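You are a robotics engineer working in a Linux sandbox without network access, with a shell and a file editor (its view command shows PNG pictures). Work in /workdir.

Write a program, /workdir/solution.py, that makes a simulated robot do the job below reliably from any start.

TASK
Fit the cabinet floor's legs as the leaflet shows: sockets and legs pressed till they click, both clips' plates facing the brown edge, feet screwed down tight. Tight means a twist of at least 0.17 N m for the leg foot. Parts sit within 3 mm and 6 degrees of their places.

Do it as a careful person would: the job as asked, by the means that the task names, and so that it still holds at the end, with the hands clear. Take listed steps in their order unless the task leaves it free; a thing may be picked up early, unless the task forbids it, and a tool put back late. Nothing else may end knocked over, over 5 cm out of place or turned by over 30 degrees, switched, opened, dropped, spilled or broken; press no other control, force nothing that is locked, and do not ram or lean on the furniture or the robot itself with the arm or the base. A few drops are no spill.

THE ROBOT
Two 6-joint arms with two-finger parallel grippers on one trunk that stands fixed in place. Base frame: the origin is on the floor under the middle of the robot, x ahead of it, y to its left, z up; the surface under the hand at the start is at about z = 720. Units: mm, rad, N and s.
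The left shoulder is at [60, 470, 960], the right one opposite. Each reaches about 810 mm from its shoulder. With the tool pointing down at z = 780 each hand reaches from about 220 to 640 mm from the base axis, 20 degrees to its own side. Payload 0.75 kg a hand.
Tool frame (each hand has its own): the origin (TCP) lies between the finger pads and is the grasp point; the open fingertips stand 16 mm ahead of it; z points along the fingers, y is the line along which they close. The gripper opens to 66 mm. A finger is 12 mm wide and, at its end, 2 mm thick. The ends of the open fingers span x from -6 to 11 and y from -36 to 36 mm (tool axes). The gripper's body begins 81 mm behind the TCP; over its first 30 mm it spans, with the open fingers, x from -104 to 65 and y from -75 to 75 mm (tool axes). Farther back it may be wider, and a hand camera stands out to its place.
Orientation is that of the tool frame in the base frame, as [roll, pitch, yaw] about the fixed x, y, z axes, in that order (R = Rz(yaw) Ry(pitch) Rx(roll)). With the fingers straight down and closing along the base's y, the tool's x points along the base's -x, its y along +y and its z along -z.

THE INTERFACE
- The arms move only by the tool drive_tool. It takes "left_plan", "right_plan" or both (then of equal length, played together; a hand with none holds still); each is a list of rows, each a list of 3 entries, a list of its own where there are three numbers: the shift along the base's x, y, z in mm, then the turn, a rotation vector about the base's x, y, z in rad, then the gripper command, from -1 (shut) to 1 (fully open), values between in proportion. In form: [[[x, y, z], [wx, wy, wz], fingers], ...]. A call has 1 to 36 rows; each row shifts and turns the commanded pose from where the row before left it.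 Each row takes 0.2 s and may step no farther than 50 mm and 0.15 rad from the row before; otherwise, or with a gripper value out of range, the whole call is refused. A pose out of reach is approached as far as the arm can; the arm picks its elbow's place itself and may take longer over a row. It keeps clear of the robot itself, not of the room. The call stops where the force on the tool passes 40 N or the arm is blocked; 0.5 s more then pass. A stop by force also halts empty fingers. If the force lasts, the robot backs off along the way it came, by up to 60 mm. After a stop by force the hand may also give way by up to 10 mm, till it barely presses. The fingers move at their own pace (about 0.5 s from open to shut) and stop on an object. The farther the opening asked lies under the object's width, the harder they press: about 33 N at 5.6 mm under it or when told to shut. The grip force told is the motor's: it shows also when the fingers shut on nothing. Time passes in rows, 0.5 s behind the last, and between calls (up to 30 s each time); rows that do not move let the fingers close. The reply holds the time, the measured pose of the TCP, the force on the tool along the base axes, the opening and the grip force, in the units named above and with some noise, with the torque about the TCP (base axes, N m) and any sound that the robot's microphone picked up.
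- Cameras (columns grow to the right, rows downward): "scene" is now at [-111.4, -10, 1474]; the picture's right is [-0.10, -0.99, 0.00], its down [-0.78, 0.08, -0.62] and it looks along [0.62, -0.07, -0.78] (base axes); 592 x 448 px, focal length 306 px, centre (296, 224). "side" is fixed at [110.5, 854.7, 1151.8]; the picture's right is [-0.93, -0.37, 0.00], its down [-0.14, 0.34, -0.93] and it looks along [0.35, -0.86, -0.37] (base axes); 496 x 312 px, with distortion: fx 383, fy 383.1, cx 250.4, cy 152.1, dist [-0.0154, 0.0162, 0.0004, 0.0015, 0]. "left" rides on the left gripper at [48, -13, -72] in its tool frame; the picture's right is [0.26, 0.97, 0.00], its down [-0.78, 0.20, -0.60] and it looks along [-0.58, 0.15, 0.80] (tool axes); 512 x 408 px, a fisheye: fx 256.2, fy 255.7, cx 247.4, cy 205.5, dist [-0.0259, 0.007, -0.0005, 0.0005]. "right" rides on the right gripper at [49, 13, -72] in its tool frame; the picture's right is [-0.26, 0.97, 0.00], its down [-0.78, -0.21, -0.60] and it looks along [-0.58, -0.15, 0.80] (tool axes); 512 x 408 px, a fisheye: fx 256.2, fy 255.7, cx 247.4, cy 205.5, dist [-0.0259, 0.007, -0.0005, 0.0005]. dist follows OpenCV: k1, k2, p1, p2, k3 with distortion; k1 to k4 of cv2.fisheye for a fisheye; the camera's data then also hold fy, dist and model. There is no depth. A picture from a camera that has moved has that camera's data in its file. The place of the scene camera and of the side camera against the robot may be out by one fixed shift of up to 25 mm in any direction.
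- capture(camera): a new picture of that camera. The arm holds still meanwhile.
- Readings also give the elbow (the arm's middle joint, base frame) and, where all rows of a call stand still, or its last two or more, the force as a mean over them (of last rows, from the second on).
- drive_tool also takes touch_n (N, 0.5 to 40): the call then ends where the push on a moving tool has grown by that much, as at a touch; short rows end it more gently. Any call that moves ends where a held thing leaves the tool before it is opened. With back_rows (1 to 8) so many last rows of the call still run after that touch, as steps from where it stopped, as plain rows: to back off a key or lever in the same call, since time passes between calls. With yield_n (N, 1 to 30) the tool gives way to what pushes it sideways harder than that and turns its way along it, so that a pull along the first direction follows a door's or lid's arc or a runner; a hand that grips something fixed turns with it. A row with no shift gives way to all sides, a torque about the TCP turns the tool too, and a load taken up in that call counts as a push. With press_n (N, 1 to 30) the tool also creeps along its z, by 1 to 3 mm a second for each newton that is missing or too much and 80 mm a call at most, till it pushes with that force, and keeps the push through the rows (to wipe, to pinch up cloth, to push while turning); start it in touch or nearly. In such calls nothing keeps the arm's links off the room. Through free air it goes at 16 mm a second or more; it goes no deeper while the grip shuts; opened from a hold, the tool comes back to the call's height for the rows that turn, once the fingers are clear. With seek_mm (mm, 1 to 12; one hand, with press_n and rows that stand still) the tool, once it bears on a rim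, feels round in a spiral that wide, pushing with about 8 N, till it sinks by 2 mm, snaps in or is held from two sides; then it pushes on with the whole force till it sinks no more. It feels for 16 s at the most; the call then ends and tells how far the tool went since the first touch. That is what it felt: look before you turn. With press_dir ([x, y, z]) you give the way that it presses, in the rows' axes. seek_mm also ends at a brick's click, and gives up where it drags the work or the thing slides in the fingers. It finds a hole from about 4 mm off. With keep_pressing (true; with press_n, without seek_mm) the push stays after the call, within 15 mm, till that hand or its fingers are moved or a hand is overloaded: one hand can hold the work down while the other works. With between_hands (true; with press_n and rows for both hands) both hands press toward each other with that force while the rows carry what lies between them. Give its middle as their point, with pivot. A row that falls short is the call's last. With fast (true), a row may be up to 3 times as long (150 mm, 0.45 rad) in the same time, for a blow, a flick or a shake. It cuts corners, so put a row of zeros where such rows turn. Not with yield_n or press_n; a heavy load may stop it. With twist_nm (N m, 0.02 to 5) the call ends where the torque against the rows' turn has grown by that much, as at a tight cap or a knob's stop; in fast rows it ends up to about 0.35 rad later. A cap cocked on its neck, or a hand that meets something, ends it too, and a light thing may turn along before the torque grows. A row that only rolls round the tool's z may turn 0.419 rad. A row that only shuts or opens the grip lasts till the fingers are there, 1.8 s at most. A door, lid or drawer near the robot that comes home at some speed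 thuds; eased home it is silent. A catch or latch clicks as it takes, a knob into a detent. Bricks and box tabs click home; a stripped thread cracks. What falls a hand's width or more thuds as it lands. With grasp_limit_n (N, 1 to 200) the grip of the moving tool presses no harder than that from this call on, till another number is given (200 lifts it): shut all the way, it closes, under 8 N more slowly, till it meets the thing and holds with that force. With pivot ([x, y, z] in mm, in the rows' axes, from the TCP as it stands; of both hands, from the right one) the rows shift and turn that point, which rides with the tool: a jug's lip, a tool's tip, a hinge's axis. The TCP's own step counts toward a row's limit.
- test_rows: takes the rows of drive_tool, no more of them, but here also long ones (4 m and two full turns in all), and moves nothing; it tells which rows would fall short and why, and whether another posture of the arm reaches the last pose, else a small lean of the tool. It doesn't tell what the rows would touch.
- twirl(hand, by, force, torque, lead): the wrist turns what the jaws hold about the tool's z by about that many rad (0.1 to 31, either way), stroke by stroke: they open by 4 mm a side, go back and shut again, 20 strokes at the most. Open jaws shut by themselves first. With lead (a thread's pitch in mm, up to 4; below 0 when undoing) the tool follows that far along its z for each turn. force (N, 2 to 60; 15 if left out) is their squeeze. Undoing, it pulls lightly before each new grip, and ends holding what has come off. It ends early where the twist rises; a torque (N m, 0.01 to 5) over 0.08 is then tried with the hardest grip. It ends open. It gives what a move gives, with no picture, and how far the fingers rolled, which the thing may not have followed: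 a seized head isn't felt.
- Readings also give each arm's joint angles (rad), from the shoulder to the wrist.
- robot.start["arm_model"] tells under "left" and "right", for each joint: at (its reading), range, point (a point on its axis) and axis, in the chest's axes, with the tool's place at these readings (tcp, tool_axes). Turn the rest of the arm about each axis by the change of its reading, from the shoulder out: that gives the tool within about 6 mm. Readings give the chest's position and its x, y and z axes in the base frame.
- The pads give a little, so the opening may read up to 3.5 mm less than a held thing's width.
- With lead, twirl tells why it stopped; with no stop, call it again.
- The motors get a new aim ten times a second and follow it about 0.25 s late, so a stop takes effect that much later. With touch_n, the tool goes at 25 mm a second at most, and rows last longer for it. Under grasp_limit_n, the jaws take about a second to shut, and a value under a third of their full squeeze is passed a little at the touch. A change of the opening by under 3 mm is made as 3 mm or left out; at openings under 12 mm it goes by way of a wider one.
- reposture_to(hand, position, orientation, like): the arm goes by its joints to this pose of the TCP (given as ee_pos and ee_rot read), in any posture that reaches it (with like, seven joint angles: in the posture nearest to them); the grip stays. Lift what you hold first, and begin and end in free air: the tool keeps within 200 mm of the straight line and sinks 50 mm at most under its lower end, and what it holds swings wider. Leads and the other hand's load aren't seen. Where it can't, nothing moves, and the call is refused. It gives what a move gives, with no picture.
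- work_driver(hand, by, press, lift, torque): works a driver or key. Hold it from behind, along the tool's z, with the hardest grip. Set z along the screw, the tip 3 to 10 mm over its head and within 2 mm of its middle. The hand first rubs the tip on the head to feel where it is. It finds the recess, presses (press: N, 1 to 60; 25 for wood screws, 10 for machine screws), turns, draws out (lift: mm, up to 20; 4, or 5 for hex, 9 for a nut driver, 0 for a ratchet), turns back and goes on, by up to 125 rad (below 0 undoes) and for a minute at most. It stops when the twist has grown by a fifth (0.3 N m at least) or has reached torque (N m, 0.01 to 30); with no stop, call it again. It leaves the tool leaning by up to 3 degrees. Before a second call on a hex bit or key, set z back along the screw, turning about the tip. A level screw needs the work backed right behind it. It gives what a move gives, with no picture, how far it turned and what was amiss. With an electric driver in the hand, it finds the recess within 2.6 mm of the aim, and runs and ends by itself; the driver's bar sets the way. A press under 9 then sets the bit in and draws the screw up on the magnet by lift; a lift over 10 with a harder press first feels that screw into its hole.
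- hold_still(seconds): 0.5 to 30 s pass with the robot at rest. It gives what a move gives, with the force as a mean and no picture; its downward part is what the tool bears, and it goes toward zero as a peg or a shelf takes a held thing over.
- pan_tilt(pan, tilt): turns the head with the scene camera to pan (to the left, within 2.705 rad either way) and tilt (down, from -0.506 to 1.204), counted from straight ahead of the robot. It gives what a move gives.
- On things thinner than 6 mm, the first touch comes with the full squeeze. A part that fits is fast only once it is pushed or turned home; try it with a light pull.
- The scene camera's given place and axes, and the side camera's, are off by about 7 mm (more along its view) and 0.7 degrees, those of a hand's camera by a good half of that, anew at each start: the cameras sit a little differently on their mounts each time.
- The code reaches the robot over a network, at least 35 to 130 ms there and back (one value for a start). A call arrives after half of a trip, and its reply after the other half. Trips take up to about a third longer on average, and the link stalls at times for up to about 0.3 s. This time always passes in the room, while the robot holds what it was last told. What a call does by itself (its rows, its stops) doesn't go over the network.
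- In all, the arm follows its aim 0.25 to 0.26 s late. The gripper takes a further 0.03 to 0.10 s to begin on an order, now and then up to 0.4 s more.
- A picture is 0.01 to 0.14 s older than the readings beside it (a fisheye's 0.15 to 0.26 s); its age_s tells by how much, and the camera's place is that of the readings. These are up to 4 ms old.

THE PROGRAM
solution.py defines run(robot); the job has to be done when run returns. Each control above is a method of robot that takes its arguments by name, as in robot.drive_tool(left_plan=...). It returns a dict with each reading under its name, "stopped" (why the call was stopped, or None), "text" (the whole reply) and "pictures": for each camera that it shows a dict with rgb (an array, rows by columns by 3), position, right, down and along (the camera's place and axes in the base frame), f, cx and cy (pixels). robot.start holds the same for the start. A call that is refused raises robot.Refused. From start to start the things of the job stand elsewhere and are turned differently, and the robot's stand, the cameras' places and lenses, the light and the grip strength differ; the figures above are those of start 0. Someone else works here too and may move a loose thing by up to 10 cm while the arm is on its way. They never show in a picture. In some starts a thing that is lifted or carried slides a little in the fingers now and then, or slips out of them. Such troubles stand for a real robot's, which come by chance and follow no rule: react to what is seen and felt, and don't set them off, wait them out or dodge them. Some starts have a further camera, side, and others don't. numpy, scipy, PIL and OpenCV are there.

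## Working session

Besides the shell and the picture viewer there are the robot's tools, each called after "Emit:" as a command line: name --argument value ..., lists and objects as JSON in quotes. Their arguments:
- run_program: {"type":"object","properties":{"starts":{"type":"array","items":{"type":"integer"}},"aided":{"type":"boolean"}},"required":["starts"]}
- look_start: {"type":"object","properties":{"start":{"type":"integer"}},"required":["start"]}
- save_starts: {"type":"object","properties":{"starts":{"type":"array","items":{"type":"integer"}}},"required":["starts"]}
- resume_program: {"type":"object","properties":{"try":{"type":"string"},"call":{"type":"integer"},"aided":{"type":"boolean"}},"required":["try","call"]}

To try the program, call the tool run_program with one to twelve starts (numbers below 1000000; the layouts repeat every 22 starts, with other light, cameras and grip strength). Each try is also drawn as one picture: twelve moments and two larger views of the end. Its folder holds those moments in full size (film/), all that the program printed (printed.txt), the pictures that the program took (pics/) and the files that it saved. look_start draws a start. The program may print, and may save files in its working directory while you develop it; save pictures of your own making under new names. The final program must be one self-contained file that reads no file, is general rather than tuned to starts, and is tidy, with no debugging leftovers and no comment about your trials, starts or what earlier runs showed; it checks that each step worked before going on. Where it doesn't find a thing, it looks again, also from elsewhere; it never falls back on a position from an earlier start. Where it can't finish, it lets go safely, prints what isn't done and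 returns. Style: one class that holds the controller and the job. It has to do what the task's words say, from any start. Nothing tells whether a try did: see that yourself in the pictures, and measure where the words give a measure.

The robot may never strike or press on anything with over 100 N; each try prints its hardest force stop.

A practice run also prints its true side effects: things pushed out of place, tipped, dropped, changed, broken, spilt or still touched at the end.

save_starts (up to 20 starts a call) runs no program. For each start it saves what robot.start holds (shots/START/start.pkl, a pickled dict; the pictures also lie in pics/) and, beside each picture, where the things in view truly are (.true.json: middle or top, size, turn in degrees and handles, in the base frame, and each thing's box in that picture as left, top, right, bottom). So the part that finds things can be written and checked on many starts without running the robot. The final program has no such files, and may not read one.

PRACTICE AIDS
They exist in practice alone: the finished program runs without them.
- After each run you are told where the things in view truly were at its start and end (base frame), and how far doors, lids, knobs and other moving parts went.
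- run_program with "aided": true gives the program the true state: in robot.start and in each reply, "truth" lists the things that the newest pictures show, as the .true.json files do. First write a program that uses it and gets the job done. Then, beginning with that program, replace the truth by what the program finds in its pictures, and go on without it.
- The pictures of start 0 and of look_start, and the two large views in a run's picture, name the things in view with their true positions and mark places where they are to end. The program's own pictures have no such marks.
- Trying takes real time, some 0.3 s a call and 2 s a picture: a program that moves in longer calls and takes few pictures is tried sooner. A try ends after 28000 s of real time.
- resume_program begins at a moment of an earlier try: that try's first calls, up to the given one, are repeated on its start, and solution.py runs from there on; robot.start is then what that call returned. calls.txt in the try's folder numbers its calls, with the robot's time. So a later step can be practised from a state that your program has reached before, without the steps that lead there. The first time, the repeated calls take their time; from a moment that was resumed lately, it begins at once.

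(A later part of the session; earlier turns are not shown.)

```bash
cd /workdir && cat src/f_plan.py src/g_job.py
```

```text
    # ------------------------------------------------------------ planning

    def effort(self, arm, T, rise):
        """The cost of working at tool poses, from which the hand must also be able to back away and to rise."""
        backed, raised = T @ pose(-STAND_OFF * Z), shifted(T, rise * Z)
        lean, slant = np.arccos(np.clip(-T[..., 2, 2], -1, 1)), np.abs(T[..., 2, 1])
        cost = self.strain(arm, T) + (self.strain(arm, backed) + self.strain(arm, raised)) / 2
        return np.where((lean < 72 * DEG) & (slant < 0.55), cost + (lean / (55 * DEG)) ** 4 + (slant / 0.4) ** 2, np.inf)

    def tightness(self, obstacles, poses, width):
        """The cost of going in along the fingers to each of some tool poses, and the opening to do it with."""
        costs, openings = [], np.minimum(width + np.array([18, 11]), FULL_OPENING)
        for opening, surcharge in zip(openings, (0, 0.5)):
            room = np.min([self.room(obstacles, poses @ pose(-back * Z), opening) for back in (0, 14, 32, STAND_OFF)], 0)
            costs.append(np.where(room > -1.5, surcharge + 0.1 * np.maximum(4 - room, 0) ** 2, np.inf))
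        return np.min(costs, 0), openings[np.argmin(costs, 0)]

    def holds(self, arm, part, wanted):
        """The holds that an arm can take on a loose part, of those wanted, or the one that it has on the part it holds."""
        if part is arm.held:
            return Record(T=inverse(part.T)[None], width=np.array([part.width]), cost=np.zeros(1), opening=np.zeros(1))
        grasps, obstacles = part.kind.grasps, self.obstacles(without=part)
        poses = part.T @ grasps.T
        cost, opening = np.where(wanted, grasps.cost + self.effort(arm, poses, 40), np.inf), np.zeros(len(poses))
        for width in set(grasps.width[np.isfinite(cost)]):
            chosen = np.isfinite(cost) & (grasps.width == width)
            surcharge, opening[chosen] = self.tightness(obstacles, poses[chosen], width)
            cost[chosen] += surcharge
        keep = np.isfinite(cost)
        return Record(T=grasps.T[keep], width=grasps.width[keep], cost=cost[keep], opening=opening[keep])

    def routes(self, arm, part, holds, goals, costs, limit=150):
        """Yields ways to bring a part to a goal, cheapest first. goals and costs have a row a goal and a column a hold."""
        obstacles, costs = self.obstacles(without=part), costs + holds.cost
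        order = np.argsort(costs, axis=None)[:min(np.isfinite(costs).sum(), limit)]
        queue = [(costs.flat[k], k, False) for k in order]
        while queue:
            cost, k, checked = heapq.heappop(queue)
            row, column = np.unravel_index(k, costs.shape)
            if checked:
                yield Record(cost=cost, arm=arm, part=part, grasp=holds.T[column], width=holds.width[column],
                             opening=holds.opening[column], goal=goals[row, column], row=row)
                continue
            cost += self.tightness(obstacles, (goals[row, column] @ holds.T[column])[None], holds.width[column])[0][0]
            if np.isfinite(cost):
                heapq.heappush(queue, (cost, k, True))

    def fitting_costs(self, place, grasps, any_spin=False):
        """The poses in which a part fits a place, and the cost of setting it there with each of some grasps."""
        kind = place.kind
        goals = np.array([self.floor @ place.local @ spun(spin * DEG) for spin in (FINE_ROUND if any_spin else kind.fits)])
        goals = np.repeat(goals[:, None], len(grasps), 1)
        return goals, self.effort(place.arm, goals @ grasps, kind.entry + 15)

    def plan_fitting(self, part, place):
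        """The best way to take a part straight to its place, or None."""
        middle, any_spin = apply(self.floor, place.local[:3, 3]), part.kind is SOCKET and not part.known
        if any(other is not part and norm(other.T[:2, 3] - middle[:2]) < 45 for other in self.loose):
            return None
        holds = self.holds(place.arm, part, np.isfinite(self.fitting_costs(place, part.kind.grasps.T, any_spin)[1].min(0)))
        if not len(holds.T):
            return None
        goals, costs = self.fitting_costs(place, holds.T, any_spin)
        if any_spin:
            costs = costs + 2 * np.isinf(costs).mean(0) + 0.3 * np.isin(FINE_ROUND, SOCKET.fits, invert=True)[:, None]
        return next(self.routes(place.arm, part, holds, goals, costs), None)

    def plan_put(self, arm, part, place):
        """The best way to lay a part on the floor so that it can then be fitted, or at least lies better; or None."""
        kind, holds = part.kind, self.holds(arm, part, True)
        if not len(holds.T):
            return None
        others = [other.T[:2, 3] for other in self.loose if other is not part]
        others += [apply(self.floor, other.local[:3, 3])[:2] for other in self.places if other.filled]
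        spots = [spot for spot in apply(self.floor, SPARE_SPOTS) if all(norm(spot[:2] - other) > 80 for other in others)]
        tilt_now = angle_between((self.tool(arm) @ part.T if part is arm.held else part.T)[:3, 2], Z)
        level = np.array([spun(np.pi / 2 - heading_of(T[:, 1])) for T in holds.T])
        best = None
        for put, rest in kind.puts:
            any_spin = kind is SOCKET and (put > 0 or not part.known)
            onward = kind.grasps.cost + self.fitting_costs(place, kind.grasps.T, any_spin)[1].min(0)
            usable = np.isfinite(onward)
            bases = np.array([pose(spot) @ spun(heading * DEG) for spot in spots for heading in FINE_ROUND]).reshape(-1, 4, 4)
            lying = bases @ resting(kind.skin, turn(rest * DEG * Y))
            onward = (self.effort(place.arm, lying[:, None] @ kind.grasps.T[usable], 40) + onward[usable]).min(1, initial=np.inf)
            onward = np.minimum(onward, 15 + rest / 20 if rest * DEG < tilt_now - 25 * DEG else np.inf)
            lying, bases, onward = (values[np.isfinite(onward)] for values in (lying, bases, onward))
            spins = [level, level @ spun(np.pi)] if put else [level * 0 + np.eye(4)]
            goals = np.concatenate([(bases @ resting(kind.skin, turn(put * DEG * Y)))[:, None] @ spin for spin in spins])
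            costs = self.effort(arm, goals @ holds.T, 40) + np.tile(onward, len(spins))[:, None] + (put - rest) / 30
            tried = set()
            for route in self.routes(arm, part, holds, goals, costs, 400):
                row = route.row % len(bases)
                if best and route.cost >= best.cost or len(tried) >= 8:
                    break
                if row not in tried and (onward[row] >= 15 or self.could_fit(part, lying[row], not any_spin, place)):
                    best = route
                tried.add(row)
        return best

    def could_fit(self, part, T, known, place):
        """Whether a part could be taken straight to its place if it lay at T."""
        loose, moved = self.loose, Record(kind=part.kind, T=T, known=known)
        self.loose = [other for other in loose if other is not part]
        route = self.plan_fitting(moved, place)
        self.loose = loose
        return route is not None

    def plan_next(self, place):
        """The best loose part for a place and the way to take it: straight there, or else by way of the floor."""
        parts = [part for part in self.loose if part.kind is place.kind]
        routes = [route for route in (self.plan_fitting(part, place) for part in parts) if route]
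        if not routes or min(route.cost for route in routes) > 9:
            routes += filter(None, (self.plan_put(arm, part, place) for part in parts for arm in self.arms))
        return min(routes, key=lambda route: route.cost + 2 * getattr(route.part, 'misses', 0), default=None)

    # ------------------------------------------------------------ handling parts

    def pick(self, route):
        """Takes a part. Returns False if it turns out to lie otherwise than the plan assumed."""
        arm, part = route.arm, route.part
        kind, planned = part.kind, part.T
        self.park(self.other(arm))
        arm.grip = route.opening
        self.travel(arm, planned @ route.grasp @ pose(-STAND_OFF * Z))
        part.quality = min(part.quality, 1.)
        view = self.take_stock(arm)
        if not self.is_loose(part) or part.kind is not kind:
            self.last_seen = [planned[:3, 3]]
            return False
        if kind is SOCKET and not part.known:
            part.T = pose(part.T[:3, 3], swing(planned[:3, 2], part.T[:3, 2]) @ planned[:3, :3])
        fit = fit_pose([view], kind, part.T, [3, 3, 3, 4 * DEG, 4 * DEG, 4 * DEG], (8, 5, 3, 2, 2))
        if fit.score < 0.4:
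            part.quality = 0.5
            return False
        part.T, part.quality = fit.T, max(part.quality, WELL_SEEN)
        goal, change = part.T @ route.grasp, difference(part.T, planned)
        if (norm(change[:3]) > 12 or norm(change[3:]) > 12 * DEG or np.isinf(self.strain(arm, goal))
                or self.room(self.obstacles(without=part), [goal, goal @ pose(-15 * Z)], route.opening).min() < -3):
            return False
        self.glide(arm, goal @ pose(-28 * Z))
        self.glide(arm, goal)
        self.settle(arm, goal, 1.1, 3)
        self.set_fingers(arm, 0, grasp_limit_n=200)
        if not route.width - 4.5 < arm.opening < route.width + 2:
            part.quality, part.misses = 0.5, getattr(part, 'misses', 0) + 1
            self.let_go(arm, route.opening)
            return False
        self.loose = [other for other in self.loose if other is not part]
        arm.held = Record(kind=kind, T=inverse(route.grasp), width=route.width, known=part.known * (kind is LEG))
        self.glide(arm, shifted(self.tool(arm), 40 * Z))
        return True

    def let_go(self, arm, opening, back=STAND_OFF):
        """Opens the fingers and draws the hand back along them."""
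        arm.held = None
        self.set_fingers(arm, opening)
        self.glide(arm, self.tool(arm) @ pose(-back * Z), 2)

    def check_hold(self, arm):
        """Takes a picture and finds how the held part lies in the fingers, where it may have slid."""
        view, held = self.look(arm), arm.held
        own = Record(**{**vars(view), 'T': arm.mount})
        spread = [4, 0.8, 4, 1.5 * DEG, 6 * DEG, 1.5 * DEG]
        fit = fit_pose([own], held.kind, held.T, spread, (10, 7, 5, 3, 2, 2))
        if fit.score < 0.6:
            slides = [[x, 0, z, 0, pitch * DEG, 0] for x in (-6, 0, 6) for z in (-6, 0, 6) for pitch in (-15, 0, 15)]
            fit = max([fit] + [fit_pose([own], held.kind, nudged(held.T, np.array(slide)), spread, (12, 8, 5, 3, 2, 2))
                               for slide in slides], key=lambda fit: fit.score)
        if fit.score > 0.3:
            held.T = fit.T
        hide(view, apply(view.tool @ held.T, held.kind.skin[::2] * 1.04))
        return view

    def put_down(self, route):
        """Lays the held part on the floor."""
        arm, part = route.arm, route.arm.held
        self.travel(arm, shifted(route.goal @ inverse(part.T), 22 * Z))
        self.check_hold(arm)
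        goal = route.goal @ inverse(part.T)
        self.glide(arm, shifted(goal, 4 * Z))
        self.settle(arm, shifted(goal, 4 * Z), 1.5, 2)
        self.glide(arm, shifted(goal, -0.5 * Z), 2)
        self.loose.append(Record(kind=part.kind, T=self.tool(arm) @ part.T, quality=0.8, known=part.known))
        self.last_seen = [route.goal[:3, 3]]
        self.let_go(arm, part.width + 14)
        self.take_stock(arm)

    def find_pegs(self, arm):
        """Shows the held socket to the other hand's camera, side on against the white floor, to see where its pegs are."""
        viewer, held, obstacles = self.other(arm), arm.held, self.obstacles()
        self.check_hold(arm)
        spins, best = np.array([spun(spin * DEG) for spin in FINE_ROUND]), (np.inf,)
        for spot, heading, slope in product(SPARE_SPOTS[:10], (90, 70, 50), (40, 55)):
            sight = pointing(arm.side * heading * DEG, slope * DEG)
            middle = apply(self.floor, spot) - sight[:, 2] * 70 / np.cos(slope * DEG)
            shown = pose(middle, turn(arm.side * heading * DEG * Z) @ turn((82 - slope) * DEG * Y)) @ spins @ inverse(held.T)
            axes = pointing(arm.side * heading * DEG, (slope - 16) * DEG)
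            seeing = pose(middle - axes @ (viewer.mount[:3, 3] + 165 * viewer.mount[:3, :3] @ SIGHT), axes)
            costs = self.strain(arm, shown)
            cost = self.strain(viewer, seeing) + np.sort(costs)[5] + (spot[1] / 120) ** 2
            if cost < best[0] and self.room(obstacles, [seeing], FULL_OPENING)[0] > 10:
                best = cost, seeing, shown, costs
        if np.isinf(best[0]):
            raise RuntimeError("the socket can't be shown to the other hand")
        _, seeing, shown, costs = best
        costs = np.where(self.room(obstacles, shown, arm.opening, held) > 10, costs, np.inf)
        preference = 0.3 * np.abs(self.posture(arm, shown)[:, 5] - arm.q[5])
        for attempt in range(4):
            choice = (costs + preference).argmin()
            if np.isinf(costs[choice]):
                break
            self.travel(arm, shown[choice])
            if attempt == 0:
                self.travel(viewer, seeing)
            view = self.look(viewer)
            pegs = sight_pegs(view, self.tool(arm) @ held.T)
            held.T = held.T @ spun(pegs.spin)
            if pegs.clear and pegs.doubt < 1.2 * DEG:
                held.known = 1.
                break
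            line = np.einsum('nij,j->ni', shown[:, :3, :3], held.T[:3, 1])
            askew = np.arccos(np.abs(line @ unit(shown[choice][:3, 3] - view.T[:3, 3])))
            preference, costs[choice] = ((askew - 45 * DEG) / (15 * DEG)) ** 2, np.inf
        self.park(viewer)
        return held.known > 0

    # ------------------------------------------------------------ fitting

    def locate_floor(self, view):
        """The floor's pose as a picture shows it, or as last known. The floor may slide a little as it is worked on."""
        fit = self.sight_floor(view, rough=False)
        if fit.score < 0.6:
            fit = max(fit, fit_pose([view], self.assembly(), self.floor, [10, 10, 3, DEG, DEG, 3 * DEG], (24, 16, 10, 6, 4, 3, 2)),
                      key=lambda fit: fit.score)
        if fit.score < 0.45 or fit.count < 25:
            return self.floor
        slide = difference(fit.T, self.floor) * [1, 1, 0, 0, 0, 1]
        if fit.score > 0.65 and norm(slide[:2]) + 150 * abs(slide[5]) > 3:
            self.floor = nudged(self.floor, slide)
        return fit.T

    def align(self, place, spin):
        """Hovers over a place, and returns the tool's pose at which the held part would be home."""
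        arm, hover = place.arm, (place.kind.entry + 7) * Z
        goal = self.floor @ place.local @ spin @ inverse(arm.held.T)
        for _ in range(4):
            self.glide(arm, shifted(goal, hover), 2)
            floor = self.locate_floor(self.check_hold(arm))
            goal = floor @ place.local @ spin @ inverse(arm.held.T)
            if np.isinf(self.strain(arm, shifted(goal, hover))):
                return None
            change = difference(shifted(goal, hover), self.tool(arm))
            if norm(change[:3]) < 4 and norm(change[3:]) < 2.5 * DEG:
                break
        return goal

    def height_over(self, arm, goal):
        """How far the held part is above where it would be with the tool at a goal."""
        return (self.tool(arm) @ arm.held.T - goal @ arm.held.T)[2, 3]

    def push(self, arm, goal, force):
        """Pushes the held part straight down from where it is, keeping it upright."""
        part = pose((self.tool(arm) @ arm.held.T)[:3, 3], (goal @ arm.held.T)[:3, :3])
        return self.bear(arm, part @ inverse(arm.held.T), -force * Z, part[:3, 3])

    def insert(self, place, spin):
        """Lowers the held part into its place. Returns the tool's pose at home, or None if the part doesn't go in."""
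        arm, kind = place.arm, place.kind
        self.travel(arm, shifted(self.floor @ place.local @ spin @ inverse(arm.held.T), (kind.entry + 24) * Z), 0)
        for offset in ((0, 0), (0, 0), (1, 0), (-1, 0), (0, 1), (0, -1)):
            goal = self.align(place, spin)
            if goal is None:
                break
            goal = shifted(goal, [*offset, 0])
            self.settle(arm, shifted(goal, (kind.entry + 2.5) * Z), 0.75, 7)
            for depth in (0, 2.5, 5):
                self.glide(arm, shifted(goal, (kind.entry - depth) * Z))
            if self.height_over(arm, goal) > kind.entry - 2.7:
                self.push(arm, goal, 4)
            if self.height_over(arm, goal) < kind.entry - 2.5:
                return goal
            self.push(arm, goal, 0)
        self.glide(arm, shifted(self.tool(arm), 25 * Z))
        return None

    def press_home(self, arm, goal):
        """Presses the held part down, harder and harder, till it clicks."""
        self.follow(arm, self.line(arm, shifted(goal, min(self.height_over(arm, goal), 5) * Z), 3))
        for force in (6, 11, 16, 21, 26, 30, 34):
            reply = self.push(arm, goal, force)
            clicked = 'snap' in (reply.get('heard') or '')
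            if clicked or reply['stopped'] or self.height_over(arm, goal) < -5:
                break
        self.push(arm, goal, 0)
        return clicked

    def slide_down(self, arm, goal):
        """Slides the held clip down its leg till it is on the socket."""
        for height in (38, 26, 14, 5, 0.5):
            self.follow(arm, self.line(arm, shifted(goal, height * Z), 3))
            if self.height_over(arm, goal) > height + 6:
                return False
        return True

    def inspect(self, place):
        """Takes a picture of a fitted part, and returns how it is off its place, in the floor's axes, or None."""
        view = self.look(place.arm)
        expected = self.locate_floor(view) @ place.local
        fit = fit_pose([view], place.kind, expected, [2, 2, 4, 3 * DEG, 3 * DEG, 6 * DEG], (10, 6, 4, 3, 2, 2))
        return difference(inverse(expected) @ fit.T, pose()) if fit.score > 0.3 else None

    def fit_held(self, place):
        """Fits the part in the hand to its place. Returns False if the part has to be taken anew."""
        arm, kind = place.arm, place.kind
        if kind is SOCKET and not arm.held.known and not self.find_pegs(arm):
            return False
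        route = self.plan_fitting(arm.held, place)
        goal = route and self.insert(place, inverse(self.floor @ place.local) @ route.goal)
        if goal is None:
            return False
        if kind is FOOT:
            place.filled = True
            return True
        home = self.slide_down(arm, goal) if kind is CLIP else self.press_home(arm, goal)
        if not home:
            self.follow(arm, self.line(arm, shifted(goal, (kind.entry + 20) * Z), 3))
            return False
        place.filled = place.done = True
        self.let_go(arm, arm.held.width + 13, 70 if kind is CLIP else STAND_OFF)
        self.inspect(place)
        return True

    # ------------------------------------------------------------ screwing

    def sweep(self, place, hold):
        """The headings of the foot between which a hold can turn it clockwise in one stroke."""
        arm, middle = place.arm, self.floor @ place.local
        radial = heading_of(middle[:3, 3] - arm.shoulder) - heading_of(middle[:, 0]) - heading_of(hold[:, 1]) + np.pi / 2
        angles = radial + np.arange(90, -91, -5) * DEG
        poses = np.array([middle @ spun(angle) @ hold for angle in angles])
        place.filled = False
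        fine = (self.room(self.obstacles(), poses, FULL_OPENING) > 2) & (self.strain(arm, poses) < 1.5)
        fine &= self.strain(arm, shifted(poses, FOOT.entry * Z)) < 1.5
        place.filled = True
        runs = np.split(np.arange(len(angles)), np.flatnonzero(np.diff(fine)) + 1)
        run = max((run for run in runs if fine[run[0]]), key=len, default=None)
        return None if run is None else (angles[run[0]], angles[run[-1]])

    def orbit(self, arm, foot, hold, start, end, sink=0., step=0.1, **options):
        """Takes the tool round the foot's axis."""
        count = int(abs(end - start) / step) + 1
        poses = [foot @ pose(-sink * share * Z) @ spun(start + (end - start) * share) @ hold
                 for share in np.arange(1, count + 1) / count]
        return self.follow(arm, self.posture(arm, np.array(poses)), **options)

    def screw_down(self, place):
        """Turns a foot that stands in its leg, stroke by stroke, till it is down and tight."""
        arm, height = place.arm, FOOT.entry - 4
        options = [(self.sweep(place, grasp(8, 0, lean * DEG)), lean) for lean in range(0, 46, 5)]
        (first, last), lean = max(((ends, lean) for ends, lean in options if ends),
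                                  key=lambda option: option[0][0] - option[0][1] - 1.5 * option[1] * DEG)
        hold, floor, stops = grasp(8, 0, lean * DEG), self.floor, 0

        def foot():
            return floor @ place.local @ pose(height * Z)

        def heading():
            return first + wrap(heading_of((inverse(foot()) @ self.tool(arm))[:, 1]) - np.pi / 2 - first + 1.5) - 1.5

        self.let_go(arm, FULL_OPENING, 35)
        self.travel(arm, foot() @ spun(first) @ hold @ pose(-35 * Z), 1)
        self.glide(arm, foot() @ spun(first) @ hold, 2)
        for stroke in range(int(7 * 2 * np.pi / (first - last))):
            if stroke % 2 == 0 or stops:
                floor, height = self.sight_foot(place, height)
            self.settle(arm, foot() @ spun(first) @ hold, 1., 3)
            self.set_fingers(arm, 0, grasp_limit_n=20)
            if abs(arm.opening - 48.5) > 3:
                raise RuntimeError('the foot is not where it should be')
            sink = min(PITCH * (first - last) / (2 * np.pi), height + 0.5)
            reply = self.orbit(arm, foot(), hold, first, last, sink, 0.1 if height > 2.5 else 0.05, twist_nm=TIGHT)
            reached = heading()
            height = max(height - PITCH * (first - reached) / (2 * np.pi), 0)
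            stops = 0 if not reply['stopped'] else stops + 1 if first - reached < 25 * DEG else 1
            self.set_fingers(arm, 62)
            if stops >= 2:
                break
            self.orbit(arm, foot(), hold, reached, first, rest=2)
        self.let_go(arm, FULL_OPENING, 45)
        place.done = stops >= 2 and self.sight_foot(place, height)[1] < 3

    def sight_foot(self, place, height):
        """Takes a picture, and returns the floor's pose and how far the foot still is above its seat."""
        view, seat = self.look(place.arm), place.local
        place.local = shifted(seat, height * Z)
        floor = self.locate_floor(view)
        fit = fit_pose([view], FOOT, floor @ place.local, [1, 1, 4, DEG, DEG, DEG], (8, 5, 3, 2, 2))
        place.local = seat
        return floor, max((inverse(floor @ seat) @ fit.T)[2, 3], 0) if fit.score > 0.4 else height

    # ------------------------------------------------------------ the job

    def advance(self, place):
        """Takes one step toward filling a place. Returns False if no way is left."""
        kind = place.kind
        holder = next((arm for arm in self.arms if arm.held), None)
        if place.filled:
            self.screw_down(place)
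        elif holder:
            if not (holder is place.arm and self.fit_held(place)):
                route = self.plan_put(holder, holder.held, place)
                if route is None:
                    return False
                self.put_down(route)
        else:
            self.clear_doubts()
            if self.shortfall([kind]):
                self.search([kind])
            route = self.plan_next(place)
            if route is None:
                return False
            if kind is LEG and route.part.known < SURE:
                route.part.looks = getattr(route.part, 'looks', 0) + 1
                self.examine(route.part, route.part.looks - 1)
            else:
                self.pick(route)
        return True

    def recover(self):
        """Brings the hands into the open after a setback."""
        for arm in self.arms:
            if not arm.parked:
                if not arm.held:
                    self.set_fingers(arm, FULL_OPENING)
                self.glide(arm, shifted(self.tool(arm), 45 * Z))

    def set_up(self):
        for arm in self.arms:
            self.park(arm)
        if not self.find_floor():
            return False
        for arm in self.arms:
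            self.park(self.other(arm))
            if not self.calibrate(arm):
                return False
        self.search(thorough=True)
        return True

    def fill(self, place):
        for _ in range(24):
            try:
                if not self.advance(place):
                    return False
            except RuntimeError as setback:
                print(f'Setback: {setback}.')
                self.recover()
            if place.done:
                return True
        return False

    def run(self):
        if self.set_up():
            all(self.fill(place) for place in self.places if not place.done)
        for arm in self.arms:
            self.park(arm)
        left = [place.kind.name for place in self.places if not place.done]
        print('Not done: ' + ', '.join(left) if left else 'All parts are fitted.')
```

```bash
cd /workdir && cat dev/mk.sh dev/wrap.py dev/xtra.py dev/full.py dev/lib.py
```

```text
#!/bin/bash
# mk.sh experiment.py [state.pkl]
cd /workdir
cat src/[a-z]_*.py dev/wrap.py dev/xtra.py dev/$1 > solution.py
if [ -n "$2" ]; then python3 -c "print('STATE=pickle.loads(%r)'%open('$2','rb').read())" >> solution.py; fi
python3 -m py_compile solution.py

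import pickle,time,traceback
np.set_printoptions(precision=2, suppress=True, linewidth=170)
def say(*a):
    with open('out.txt','a') as f: print('[%d]'%(len(LOG)-1),*a,file=f)
LOG=[]
def _strip(o):
    o=dict(o)
    if o.get('pictures'): o['pictures']={c:{k:v for k,v in p.items() if k!='rgb'} for c,p in o['pictures'].items()}
    return o
class Proxy:
    def __init__(s,r): s.r=r; s.start=r.start; s.Refused=r.Refused; LOG.append(('start',{},_strip(r.start))); s.truth=r.start.get('truth',[])
    def __getattr__(s,name):
        def f(**kw):
            o=getattr(s.r,name)(**kw); LOG.append((name,kw,_strip(o)))
            if o.get('truth'): s.truth=o['truth']
            return o
        return f
def save(): pickle.dump(LOG,open('log.pkl','wb'))
def true_pose(t):
    return np.array(t['centre'],float)
def near(r,name,p): return min((t for t in r.truth if t['name']==name),key=lambda t:norm(np.array(t['centre'])[:2]-p[:2]))
def brief(t): return '%s %s yaw %g tilt %g z %s'%(t['name'],t['centre'],t['yaw'],t['tilt'],t['foot_top_z'])

import sys,functools
VIEWS=[]; REAL=time.time()
def D(v): return np.asarray(v)*[1,1,1,57.3,57.3,57.3]
def pdesc(J,p):
    T=inverse(J.floor)@p.T
    return '%s(%.0f %.0f %.0f t%.0f h%.0f q%.1f k%.1f)'%(p.kind.name,*T[:3,3],angle_between(T[:3,2],Z)/DEG,heading_of(T[:,2] if abs(T[2,2])<.99 else T[:,0])/DEG,getattr(p,'quality',0),p.known)
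def rdesc(J,r):
    if r is None: return None
    G=r.grasp; W=r.goal@G
    return '%s cost %.1f %s lean %.0f%s op %.0f -> goal %s tilt %.0f tool head %.0f lean %.0f'%(r.arm.name,r.cost,'held' if r.part is r.arm.held else pdesc(J,r.part),angle_between(G[:3,2],-Z)/DEG,'' if G[2,0]<=1e-6 else 'hi',r.opening,np.round(apply(inverse(J.floor),r.goal[:3,3])),angle_between(r.goal[:3,2],Z)/DEG,heading_of(W[:,1])/DEG-90,angle_between(W[:3,2],-Z)/DEG)
def flat(o):
    if isinstance(o,Record):
        if any(o is k for k in KINDS): return ('K',o.name)
        return ('R',{k:flat(v) for k,v in vars(o).items()})
    if isinstance(o,list): return [flat(v) for v in o]
    return o
def unflat(o):
    if isinstance(o,tuple) and len(o)==2 and isinstance(o[0],str):
        return [k for k in KINDS if k.name==o[1]][0] if o[0]=='K' else Record(**{k:unflat(v) for k,v in o[1].items()})
    if isinstance(o,list): return [unflat(v) for v in o]
    return o
_fit=fit_pose; LAST=[None]
def fit_pose(*a,**k): LAST[0]=_fit(*a,**k); return LAST[0]
_pegs=sight_pegs
def sight_pegs(view,T):
    p=_pegs(view,T); say('  pegs spin %.1f doubt %.1f merit %.1f rival %.1f score %.2f'%(p.spin/DEG,p.doubt/DEG,p.merit,p.rival,p.fit.score),p.clear,np.round(p.fit.T[:3,3]-T[:3,3],1)); note(('socket',p.fit.T),('prior',T)); return p
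def note(*things):
    if VIEWS: VIEWS[-1][6].extend(things)
class Exp(LegFitter):
    depth=0
    def dump(s):
        pickle.dump(dict(floor=s.floor,leaflet=flat(s.leaflet),arms=flat(s.arms),places=[(p.filled,p.done) for p in s.places],loose=flat(s.loose),last_seen=s.last_seen),open('state%d.pkl'%(len(LOG)-1),'wb'))
        save(); pickle.dump((VIEWS,s.floor),open('views.pkl','wb'))
    def restore(s,d):
        s.floor=d['floor']; s.leaflet=unflat(d['leaflet']); s.loose=unflat(d['loose']); s.last_seen=d['last_seen']
        for a,v in zip(s.arms,unflat(d['arms'])): vars(a).update(vars(v))
        for p,f in zip(s.places,d['places']): p.filled,p.done=f
        s.take_in(s.robot.start)
    def look(s,arm):
        v=LegFitter.look(s,arm); f=sys._getframe(1); names=[]
        while f and len(names)<2:
            if f.f_code.co_name not in names: names.append(f.f_code.co_name)
            f=f.f_back
        VIEWS.append((len(LOG)-1,arm.name,v.tool,v.T,arm.opening,'/'.join(names),[])); return v
    def set_up(s):
        if 'STATE' in globals(): s.restore(STATE); return True
        ok=LegFitter.set_up(s); say('setup',ok,s.floor[:3,3],' '.join(pdesc(s,p) for p in s.loose)); return ok
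    def advance(s,pl):
        s.dump(); say('== %s %d  real %.0f'%(pl.kind.name,pl.hole,time.time()-REAL),'held' if any(a.held for a in s.arms) else '')
        try: return LegFitter.advance(s,pl)
        except RuntimeError as e: say('SETBACK',e); raise
    def drive(s,arm,rows,**k):
        o=LegFitter.drive(s,arm,rows,**k)
        if o['stopped'] and 'torque grew' not in o['stopped'] or o.get('heard') not in (None,'snap'): say('  !!',arm.name,o['stopped'],o.get('heard'),arm.force)
        return o
    def take_stock(s,arm):
        old=[(p,p.T,p.kind) for p in s.loose]; v=LegFitter.take_stock(s,arm)
        ch=['-'+pdesc(s,p) for p,T,k in old if not s.is_loose(p)]+['+'+pdesc(s,p) for p in s.loose if not any(p is o[0] for o in old)]+['~'+pdesc(s,p) for p,T,k in old if s.is_loose(p) and (p.kind is not k or norm(p.T[:3,3]-T[:3,3])>6 or abs(p.T[:3,2]@T[:3,2])<.97)]
        note(*[(p.kind.name,p.T) for p in s.loose])
        if ch and hasattr(s,'began'): say('  stock',' '.join(ch))
        return v
    def examine(s,part,attempt): say('  examine',pdesc(s,part),attempt); LegFitter.examine(s,part,attempt); say('  ->',pdesc(s,part))
    def search(s,*a,**k): say('  search'); LegFitter.search(s,*a,**k); say('  searched short',s.shortfall())
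    def plan_next(s,pl):
        s.began=1; t=time.time(); r=LegFitter.plan_next(s,pl); say('  next %.1fs'%(time.time()-t),rdesc(s,r)); return r
    def put_down(s,r): say('  put',rdesc(s,r)); LegFitter.put_down(s,r)
    def pick(s,r):
        T=r.part.T; ok=LegFitter.pick(s,r); say('  pick',ok,'score %.2f'%LAST[0].score,D(difference(r.part.T,T)),r.arm.opening); return ok
    def check_hold(s,arm):
        T=arm.held.T; v=LegFitter.check_hold(s,arm); f=_fit([Record(**{**vars(LegFitter.look.last),'T':arm.mount})],arm.held.kind,arm.held.T,[.01]*3+[1e-4]*3,(2,)) if 0 else LAST[0]
        say('  hold %.2f'%f.score,D(difference(arm.held.T,T))); note((arm.held.kind.name,v.tool@arm.held.T)); return v
    def locate_floor(s,v):
        F=s.floor; T=LegFitter.locate_floor(s,v); f=LAST[0]; c=v.tool[:3,3]*[1,1,0]+[0,0,750]
        say('  floor %.2f %d'%(f.score,f.count),apply(T@inverse(F),c)-c,rotvec(T@inverse(F))/DEG,'MOVED' if s.floor is not F else ''); note(('floor',T)); return T
    def insert(s,pl,spin):
        W=s.floor@pl.local@spin@inverse(pl.arm.held.T); say('  insert head %.0f lean %.0f strain %.1f'%(heading_of(W[:,1])/DEG-90,angle_between(W[:3,2],-Z)/DEG,s.strain(pl.arm,W)))
        g=LegFitter.insert(s,pl,spin); say('  inserted',None if g is None else '%.1f'%(pl.kind.entry-s.height_over(pl.arm,g))); return g
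    def settle(s,arm,goal,within=.8,tries=5):
        n=len(LOG); e=LegFitter.settle(s,arm,goal,within,tries)
        if within<.8: say('  settle %.1f in %d'%(e,len(LOG)-n))
        return e
    def push(s,arm,goal,force):
        o=LegFitter.push(s,arm,goal,force); d=(s.tool(arm)@arm.held.T-goal@arm.held.T)[:3,3]; say('  push',force,d,'F',arm.force,o.get('heard') or ''); return o
    def inspect(s,pl):
        d=LegFitter.inspect(s,pl); say('  inspect %.2f'%LAST[0].score,None if d is None else D(d)); note((pl.kind.name,LAST[0].T)); return d
    def orbit(s,arm,foot,hold,a,b,*x,**k):
        o=LegFitter.orbit(s,arm,foot,hold,a,b,*x,**k)
        if 'twist_nm' in k:
            C=s.tool(arm)@inverse(hold); say('  stroke %.0f of %.0f lean %.0f'%(wrap(a-heading_of((inverse(foot)@C)[:,0])-1.5)/DEG+1.5/DEG,(a-b)/DEG,angle_between(hold[:3,2],-Z)/DEG),C[:3,3]-foot[:3,3],'F',arm.force,'Mz',o[arm.name+'_wrist_torque'][2],'op',arm.opening,'STOP' if o['stopped'] else '')
        return o
    def sight_foot(s,pl,h):
        F,g=LegFitter.sight_foot(s,pl,h); say('  foot %.2f height %.1f (expected %.1f)'%(LAST[0].score,g,h),(inverse(F@pl.local)@LAST[0].T)[:2,3]); note(('foot',LAST[0].T)); return F,g
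def run(robot):
    r=Proxy(robot); J=Exp(r)
    try: main(r,J)
    except Exception: traceback.print_exc(); say('CRASH',traceback.format_exc()[-600:])
    finally: J.dump()
def main(r,J):
    J.run()
import pickle,time,sys,glob,json,os
for _f in sorted(glob.glob('/workdir/src/[a-z]_*.py')): 
    if os.path.basename(_f)[0] in globals().get('PARTS','ab'): exec(compile(open(_f).read(),_f,'exec'))
np.set_printoptions(precision=2, suppress=True, linewidth=170)
def load(run):
    L=pickle.load(open(f'/workdir/runs/{run}/log.pkl','rb'))
    return L
def draw(view,fits,crop=None,sc=2,gain=1):
    im=np.clip(view.rgb*gain,0,255).astype(np.uint8)[...,::-1]
    x0,y0,x1,y1=crop or (0,0,im.shape[1],im.shape[0])
    im=cv2.resize(cv2.copyMakeBorder(im,300,300,300,300,0)[y0+300:y1+300,x0+300:x1+300],None,fx=sc,fy=sc,interpolation=cv2.INTER_CUBIC)
    for f in fits:
        for u,a,b in zip(project(view,f.edges.points),f.agrees,f.edges.bounding):
            cv2.circle(im,(int((u[0]-x0+.5)*sc),int((u[1]-y0+.5)*sc)),1,((0,255,0) if b else (255,255,0)) if a>.4 else (0,0,255),-1)
    return im
def label(im,t):
    for i,l in enumerate(str(t).split('\n')): cv2.putText(im,l,(4,14+14*i),0,.45,(0,0,0),3); cv2.putText(im,l,(4,14+14*i),0,.45,(0,255,255),1)
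    return im
def sheet(ims,cols,out='/workdir/tmp/a.png'):
    h=max(i.shape[0] for i in ims); w=max(i.shape[1] for i in ims)
    ims=[cv2.copyMakeBorder(i,0,h-i.shape[0],0,w-i.shape[1],0) for i in ims]
    while len(ims)%cols: ims.append(np.zeros_like(ims[0]))
    cv2.imwrite(out,np.vstack([np.hstack(ims[i:i+cols]) for i in range(0,len(ims),cols)]))
def load(run):
    L=pickle.load(open(f'/workdir/runs/{run}/log.pkl','rb')); return L
def pic(run,L,i,cam):
    p=dict(L[i][2]['pictures'][cam])
    if 'rgb' not in p: p['rgb']=cv2.imread(f'/workdir/runs/{run}/pics/{i:03d}_{cam}.png')[...,::-1]
    return p
def views_of(run):
    L=load(run); V,F=pickle.load(open(f'/workdir/runs/{run}/views.pkl','rb')); out=[]
    for i,h,tool,T,op,tag,*notes in V:
        v=make_view(pic(run,L,i,h)); v.i,v.h,v.tool,v.T,v.opening,v.tag,v.bare=i,h,tool,T,op,tag,v.clear.copy(); v.truth=L[i][2].get("truth",[]); v.notes=notes[0] if notes else []
        for side in (1,-1):
            for c in finger_hulls(op,side): hide(v,apply(tool,c))
        out.append(v)
    return out,F
def pic(run,L,i,cam):
    p=dict(L[i][2]['pictures'][cam])
    if 'rgb' not in p:
        k=sum(1 for n,kw,o in L[:i+1] if cam in (o.get('pictures') or {}))
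        fs=sorted(glob.glob(f'/workdir/runs/{run}/pics/*_{cam}.png'),key=lambda f:int(os.path.basename(f).split('_')[0]))
        n=sum(1 for n,kw,o in L if cam in (o.get('pictures') or {}))
        p['rgb']=cv2.imread(fs[k-1+len(fs)-n])[...,::-1]
    return p
```

View /workdir/start0/pics/000_scene.png

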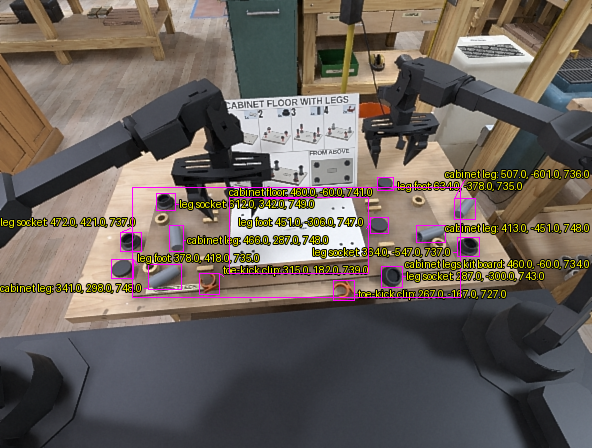

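```bash
cd /workdir && dev/mk.sh full.py && wc -l solution.py
```

```text
1750 solution.py
```

Emit:
run_program --starts '[1]' --aided true

```text
start 1: the program ran to its end; ended at 1778 s after 995 calls; force stops 0; side effects: none; picture: runs/017_start1/film.png
truly, at the start (base frame, mm): toe-kick clip middle [334.0, 497.0, 734.0], turned -122.0 degrees; toe-kick clip middle [427.0, -193.0, 739.0], turned 18.0 degrees; leg socket middle [330.0, 320.0, 750.0], turned -32.0 degrees; cabinet leg middle [562.0, 500.0, 743.0], turned 90.0 degrees; leg foot middle [420.0, 494.0, 735.0], turned 129.0 degrees; leg socket middle [465.0, -431.0, 737.0], turned -175.0 degrees; cabinet leg middle [538.0, -447.0, 736.0], turned -15.0 degrees; leg foot middle [341.0, -302.0, 747.0], turned -167.0 degrees; leg socket middle [497.0, 279.0, 749.0], turned 117.0 degrees; cabinet leg middle [308.0, 408.0, 748.0], turned -89.0 degrees; leg foot middle [388.0, 405.0, 747.0], turned 178.0 degrees; leg socket middle [531.0, -285.0, 749.0], turned 168.0 degrees; cabinet leg middle [292.0, -374.0, 746.0], turned -180.0 degrees; leg foot middle [425.0, -267.0, 747.0], turned -101.0 degrees; cabinet floor middle [460.0, 40.0, 741.0], turned -90.0 degrees; cabinet legs kit board middle [460.0, 40.0, 734.0], turned -90.0 degrees
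truly, at the end (base frame, mm): toe-kick clip middle [381.0, 180.0, 782.0], turned -92.0 degrees; toe-kick clip middle [384.0, -100.0, 782.0], turned -90.0 degrees; leg socket middle [523.0, 181.0, 757.0], turned 91.0 degrees; cabinet leg middle [388.0, 180.0, 793.0], turned 67.0 degrees; leg foot middle [388.0, 180.0, 831.0], turned -20.0 degrees; leg socket middle [390.0, -100.0, 757.0], turned 91.0 degrees; cabinet leg middle [390.0, -101.0, 793.0], turned -71.0 degrees; leg foot middle [390.0, -101.0, 832.0], turned -104.0 degrees; leg socket middle [388.0, 180.0, 757.0], turned -89.0 degrees; cabinet leg middle [523.0, 180.0, 793.0], turned -165.0 degrees; leg foot middle [523.0, 179.0, 832.0], turned -136.0 degrees; leg socket middle [526.0, -99.0, 757.0], turned 91.0 degrees; cabinet leg middle [526.0, -99.0, 793.0], turned -104.0 degrees; leg foot middle [526.0, -99.0, 831.0], turned 20.0 degrees
All parts are fitted.
```

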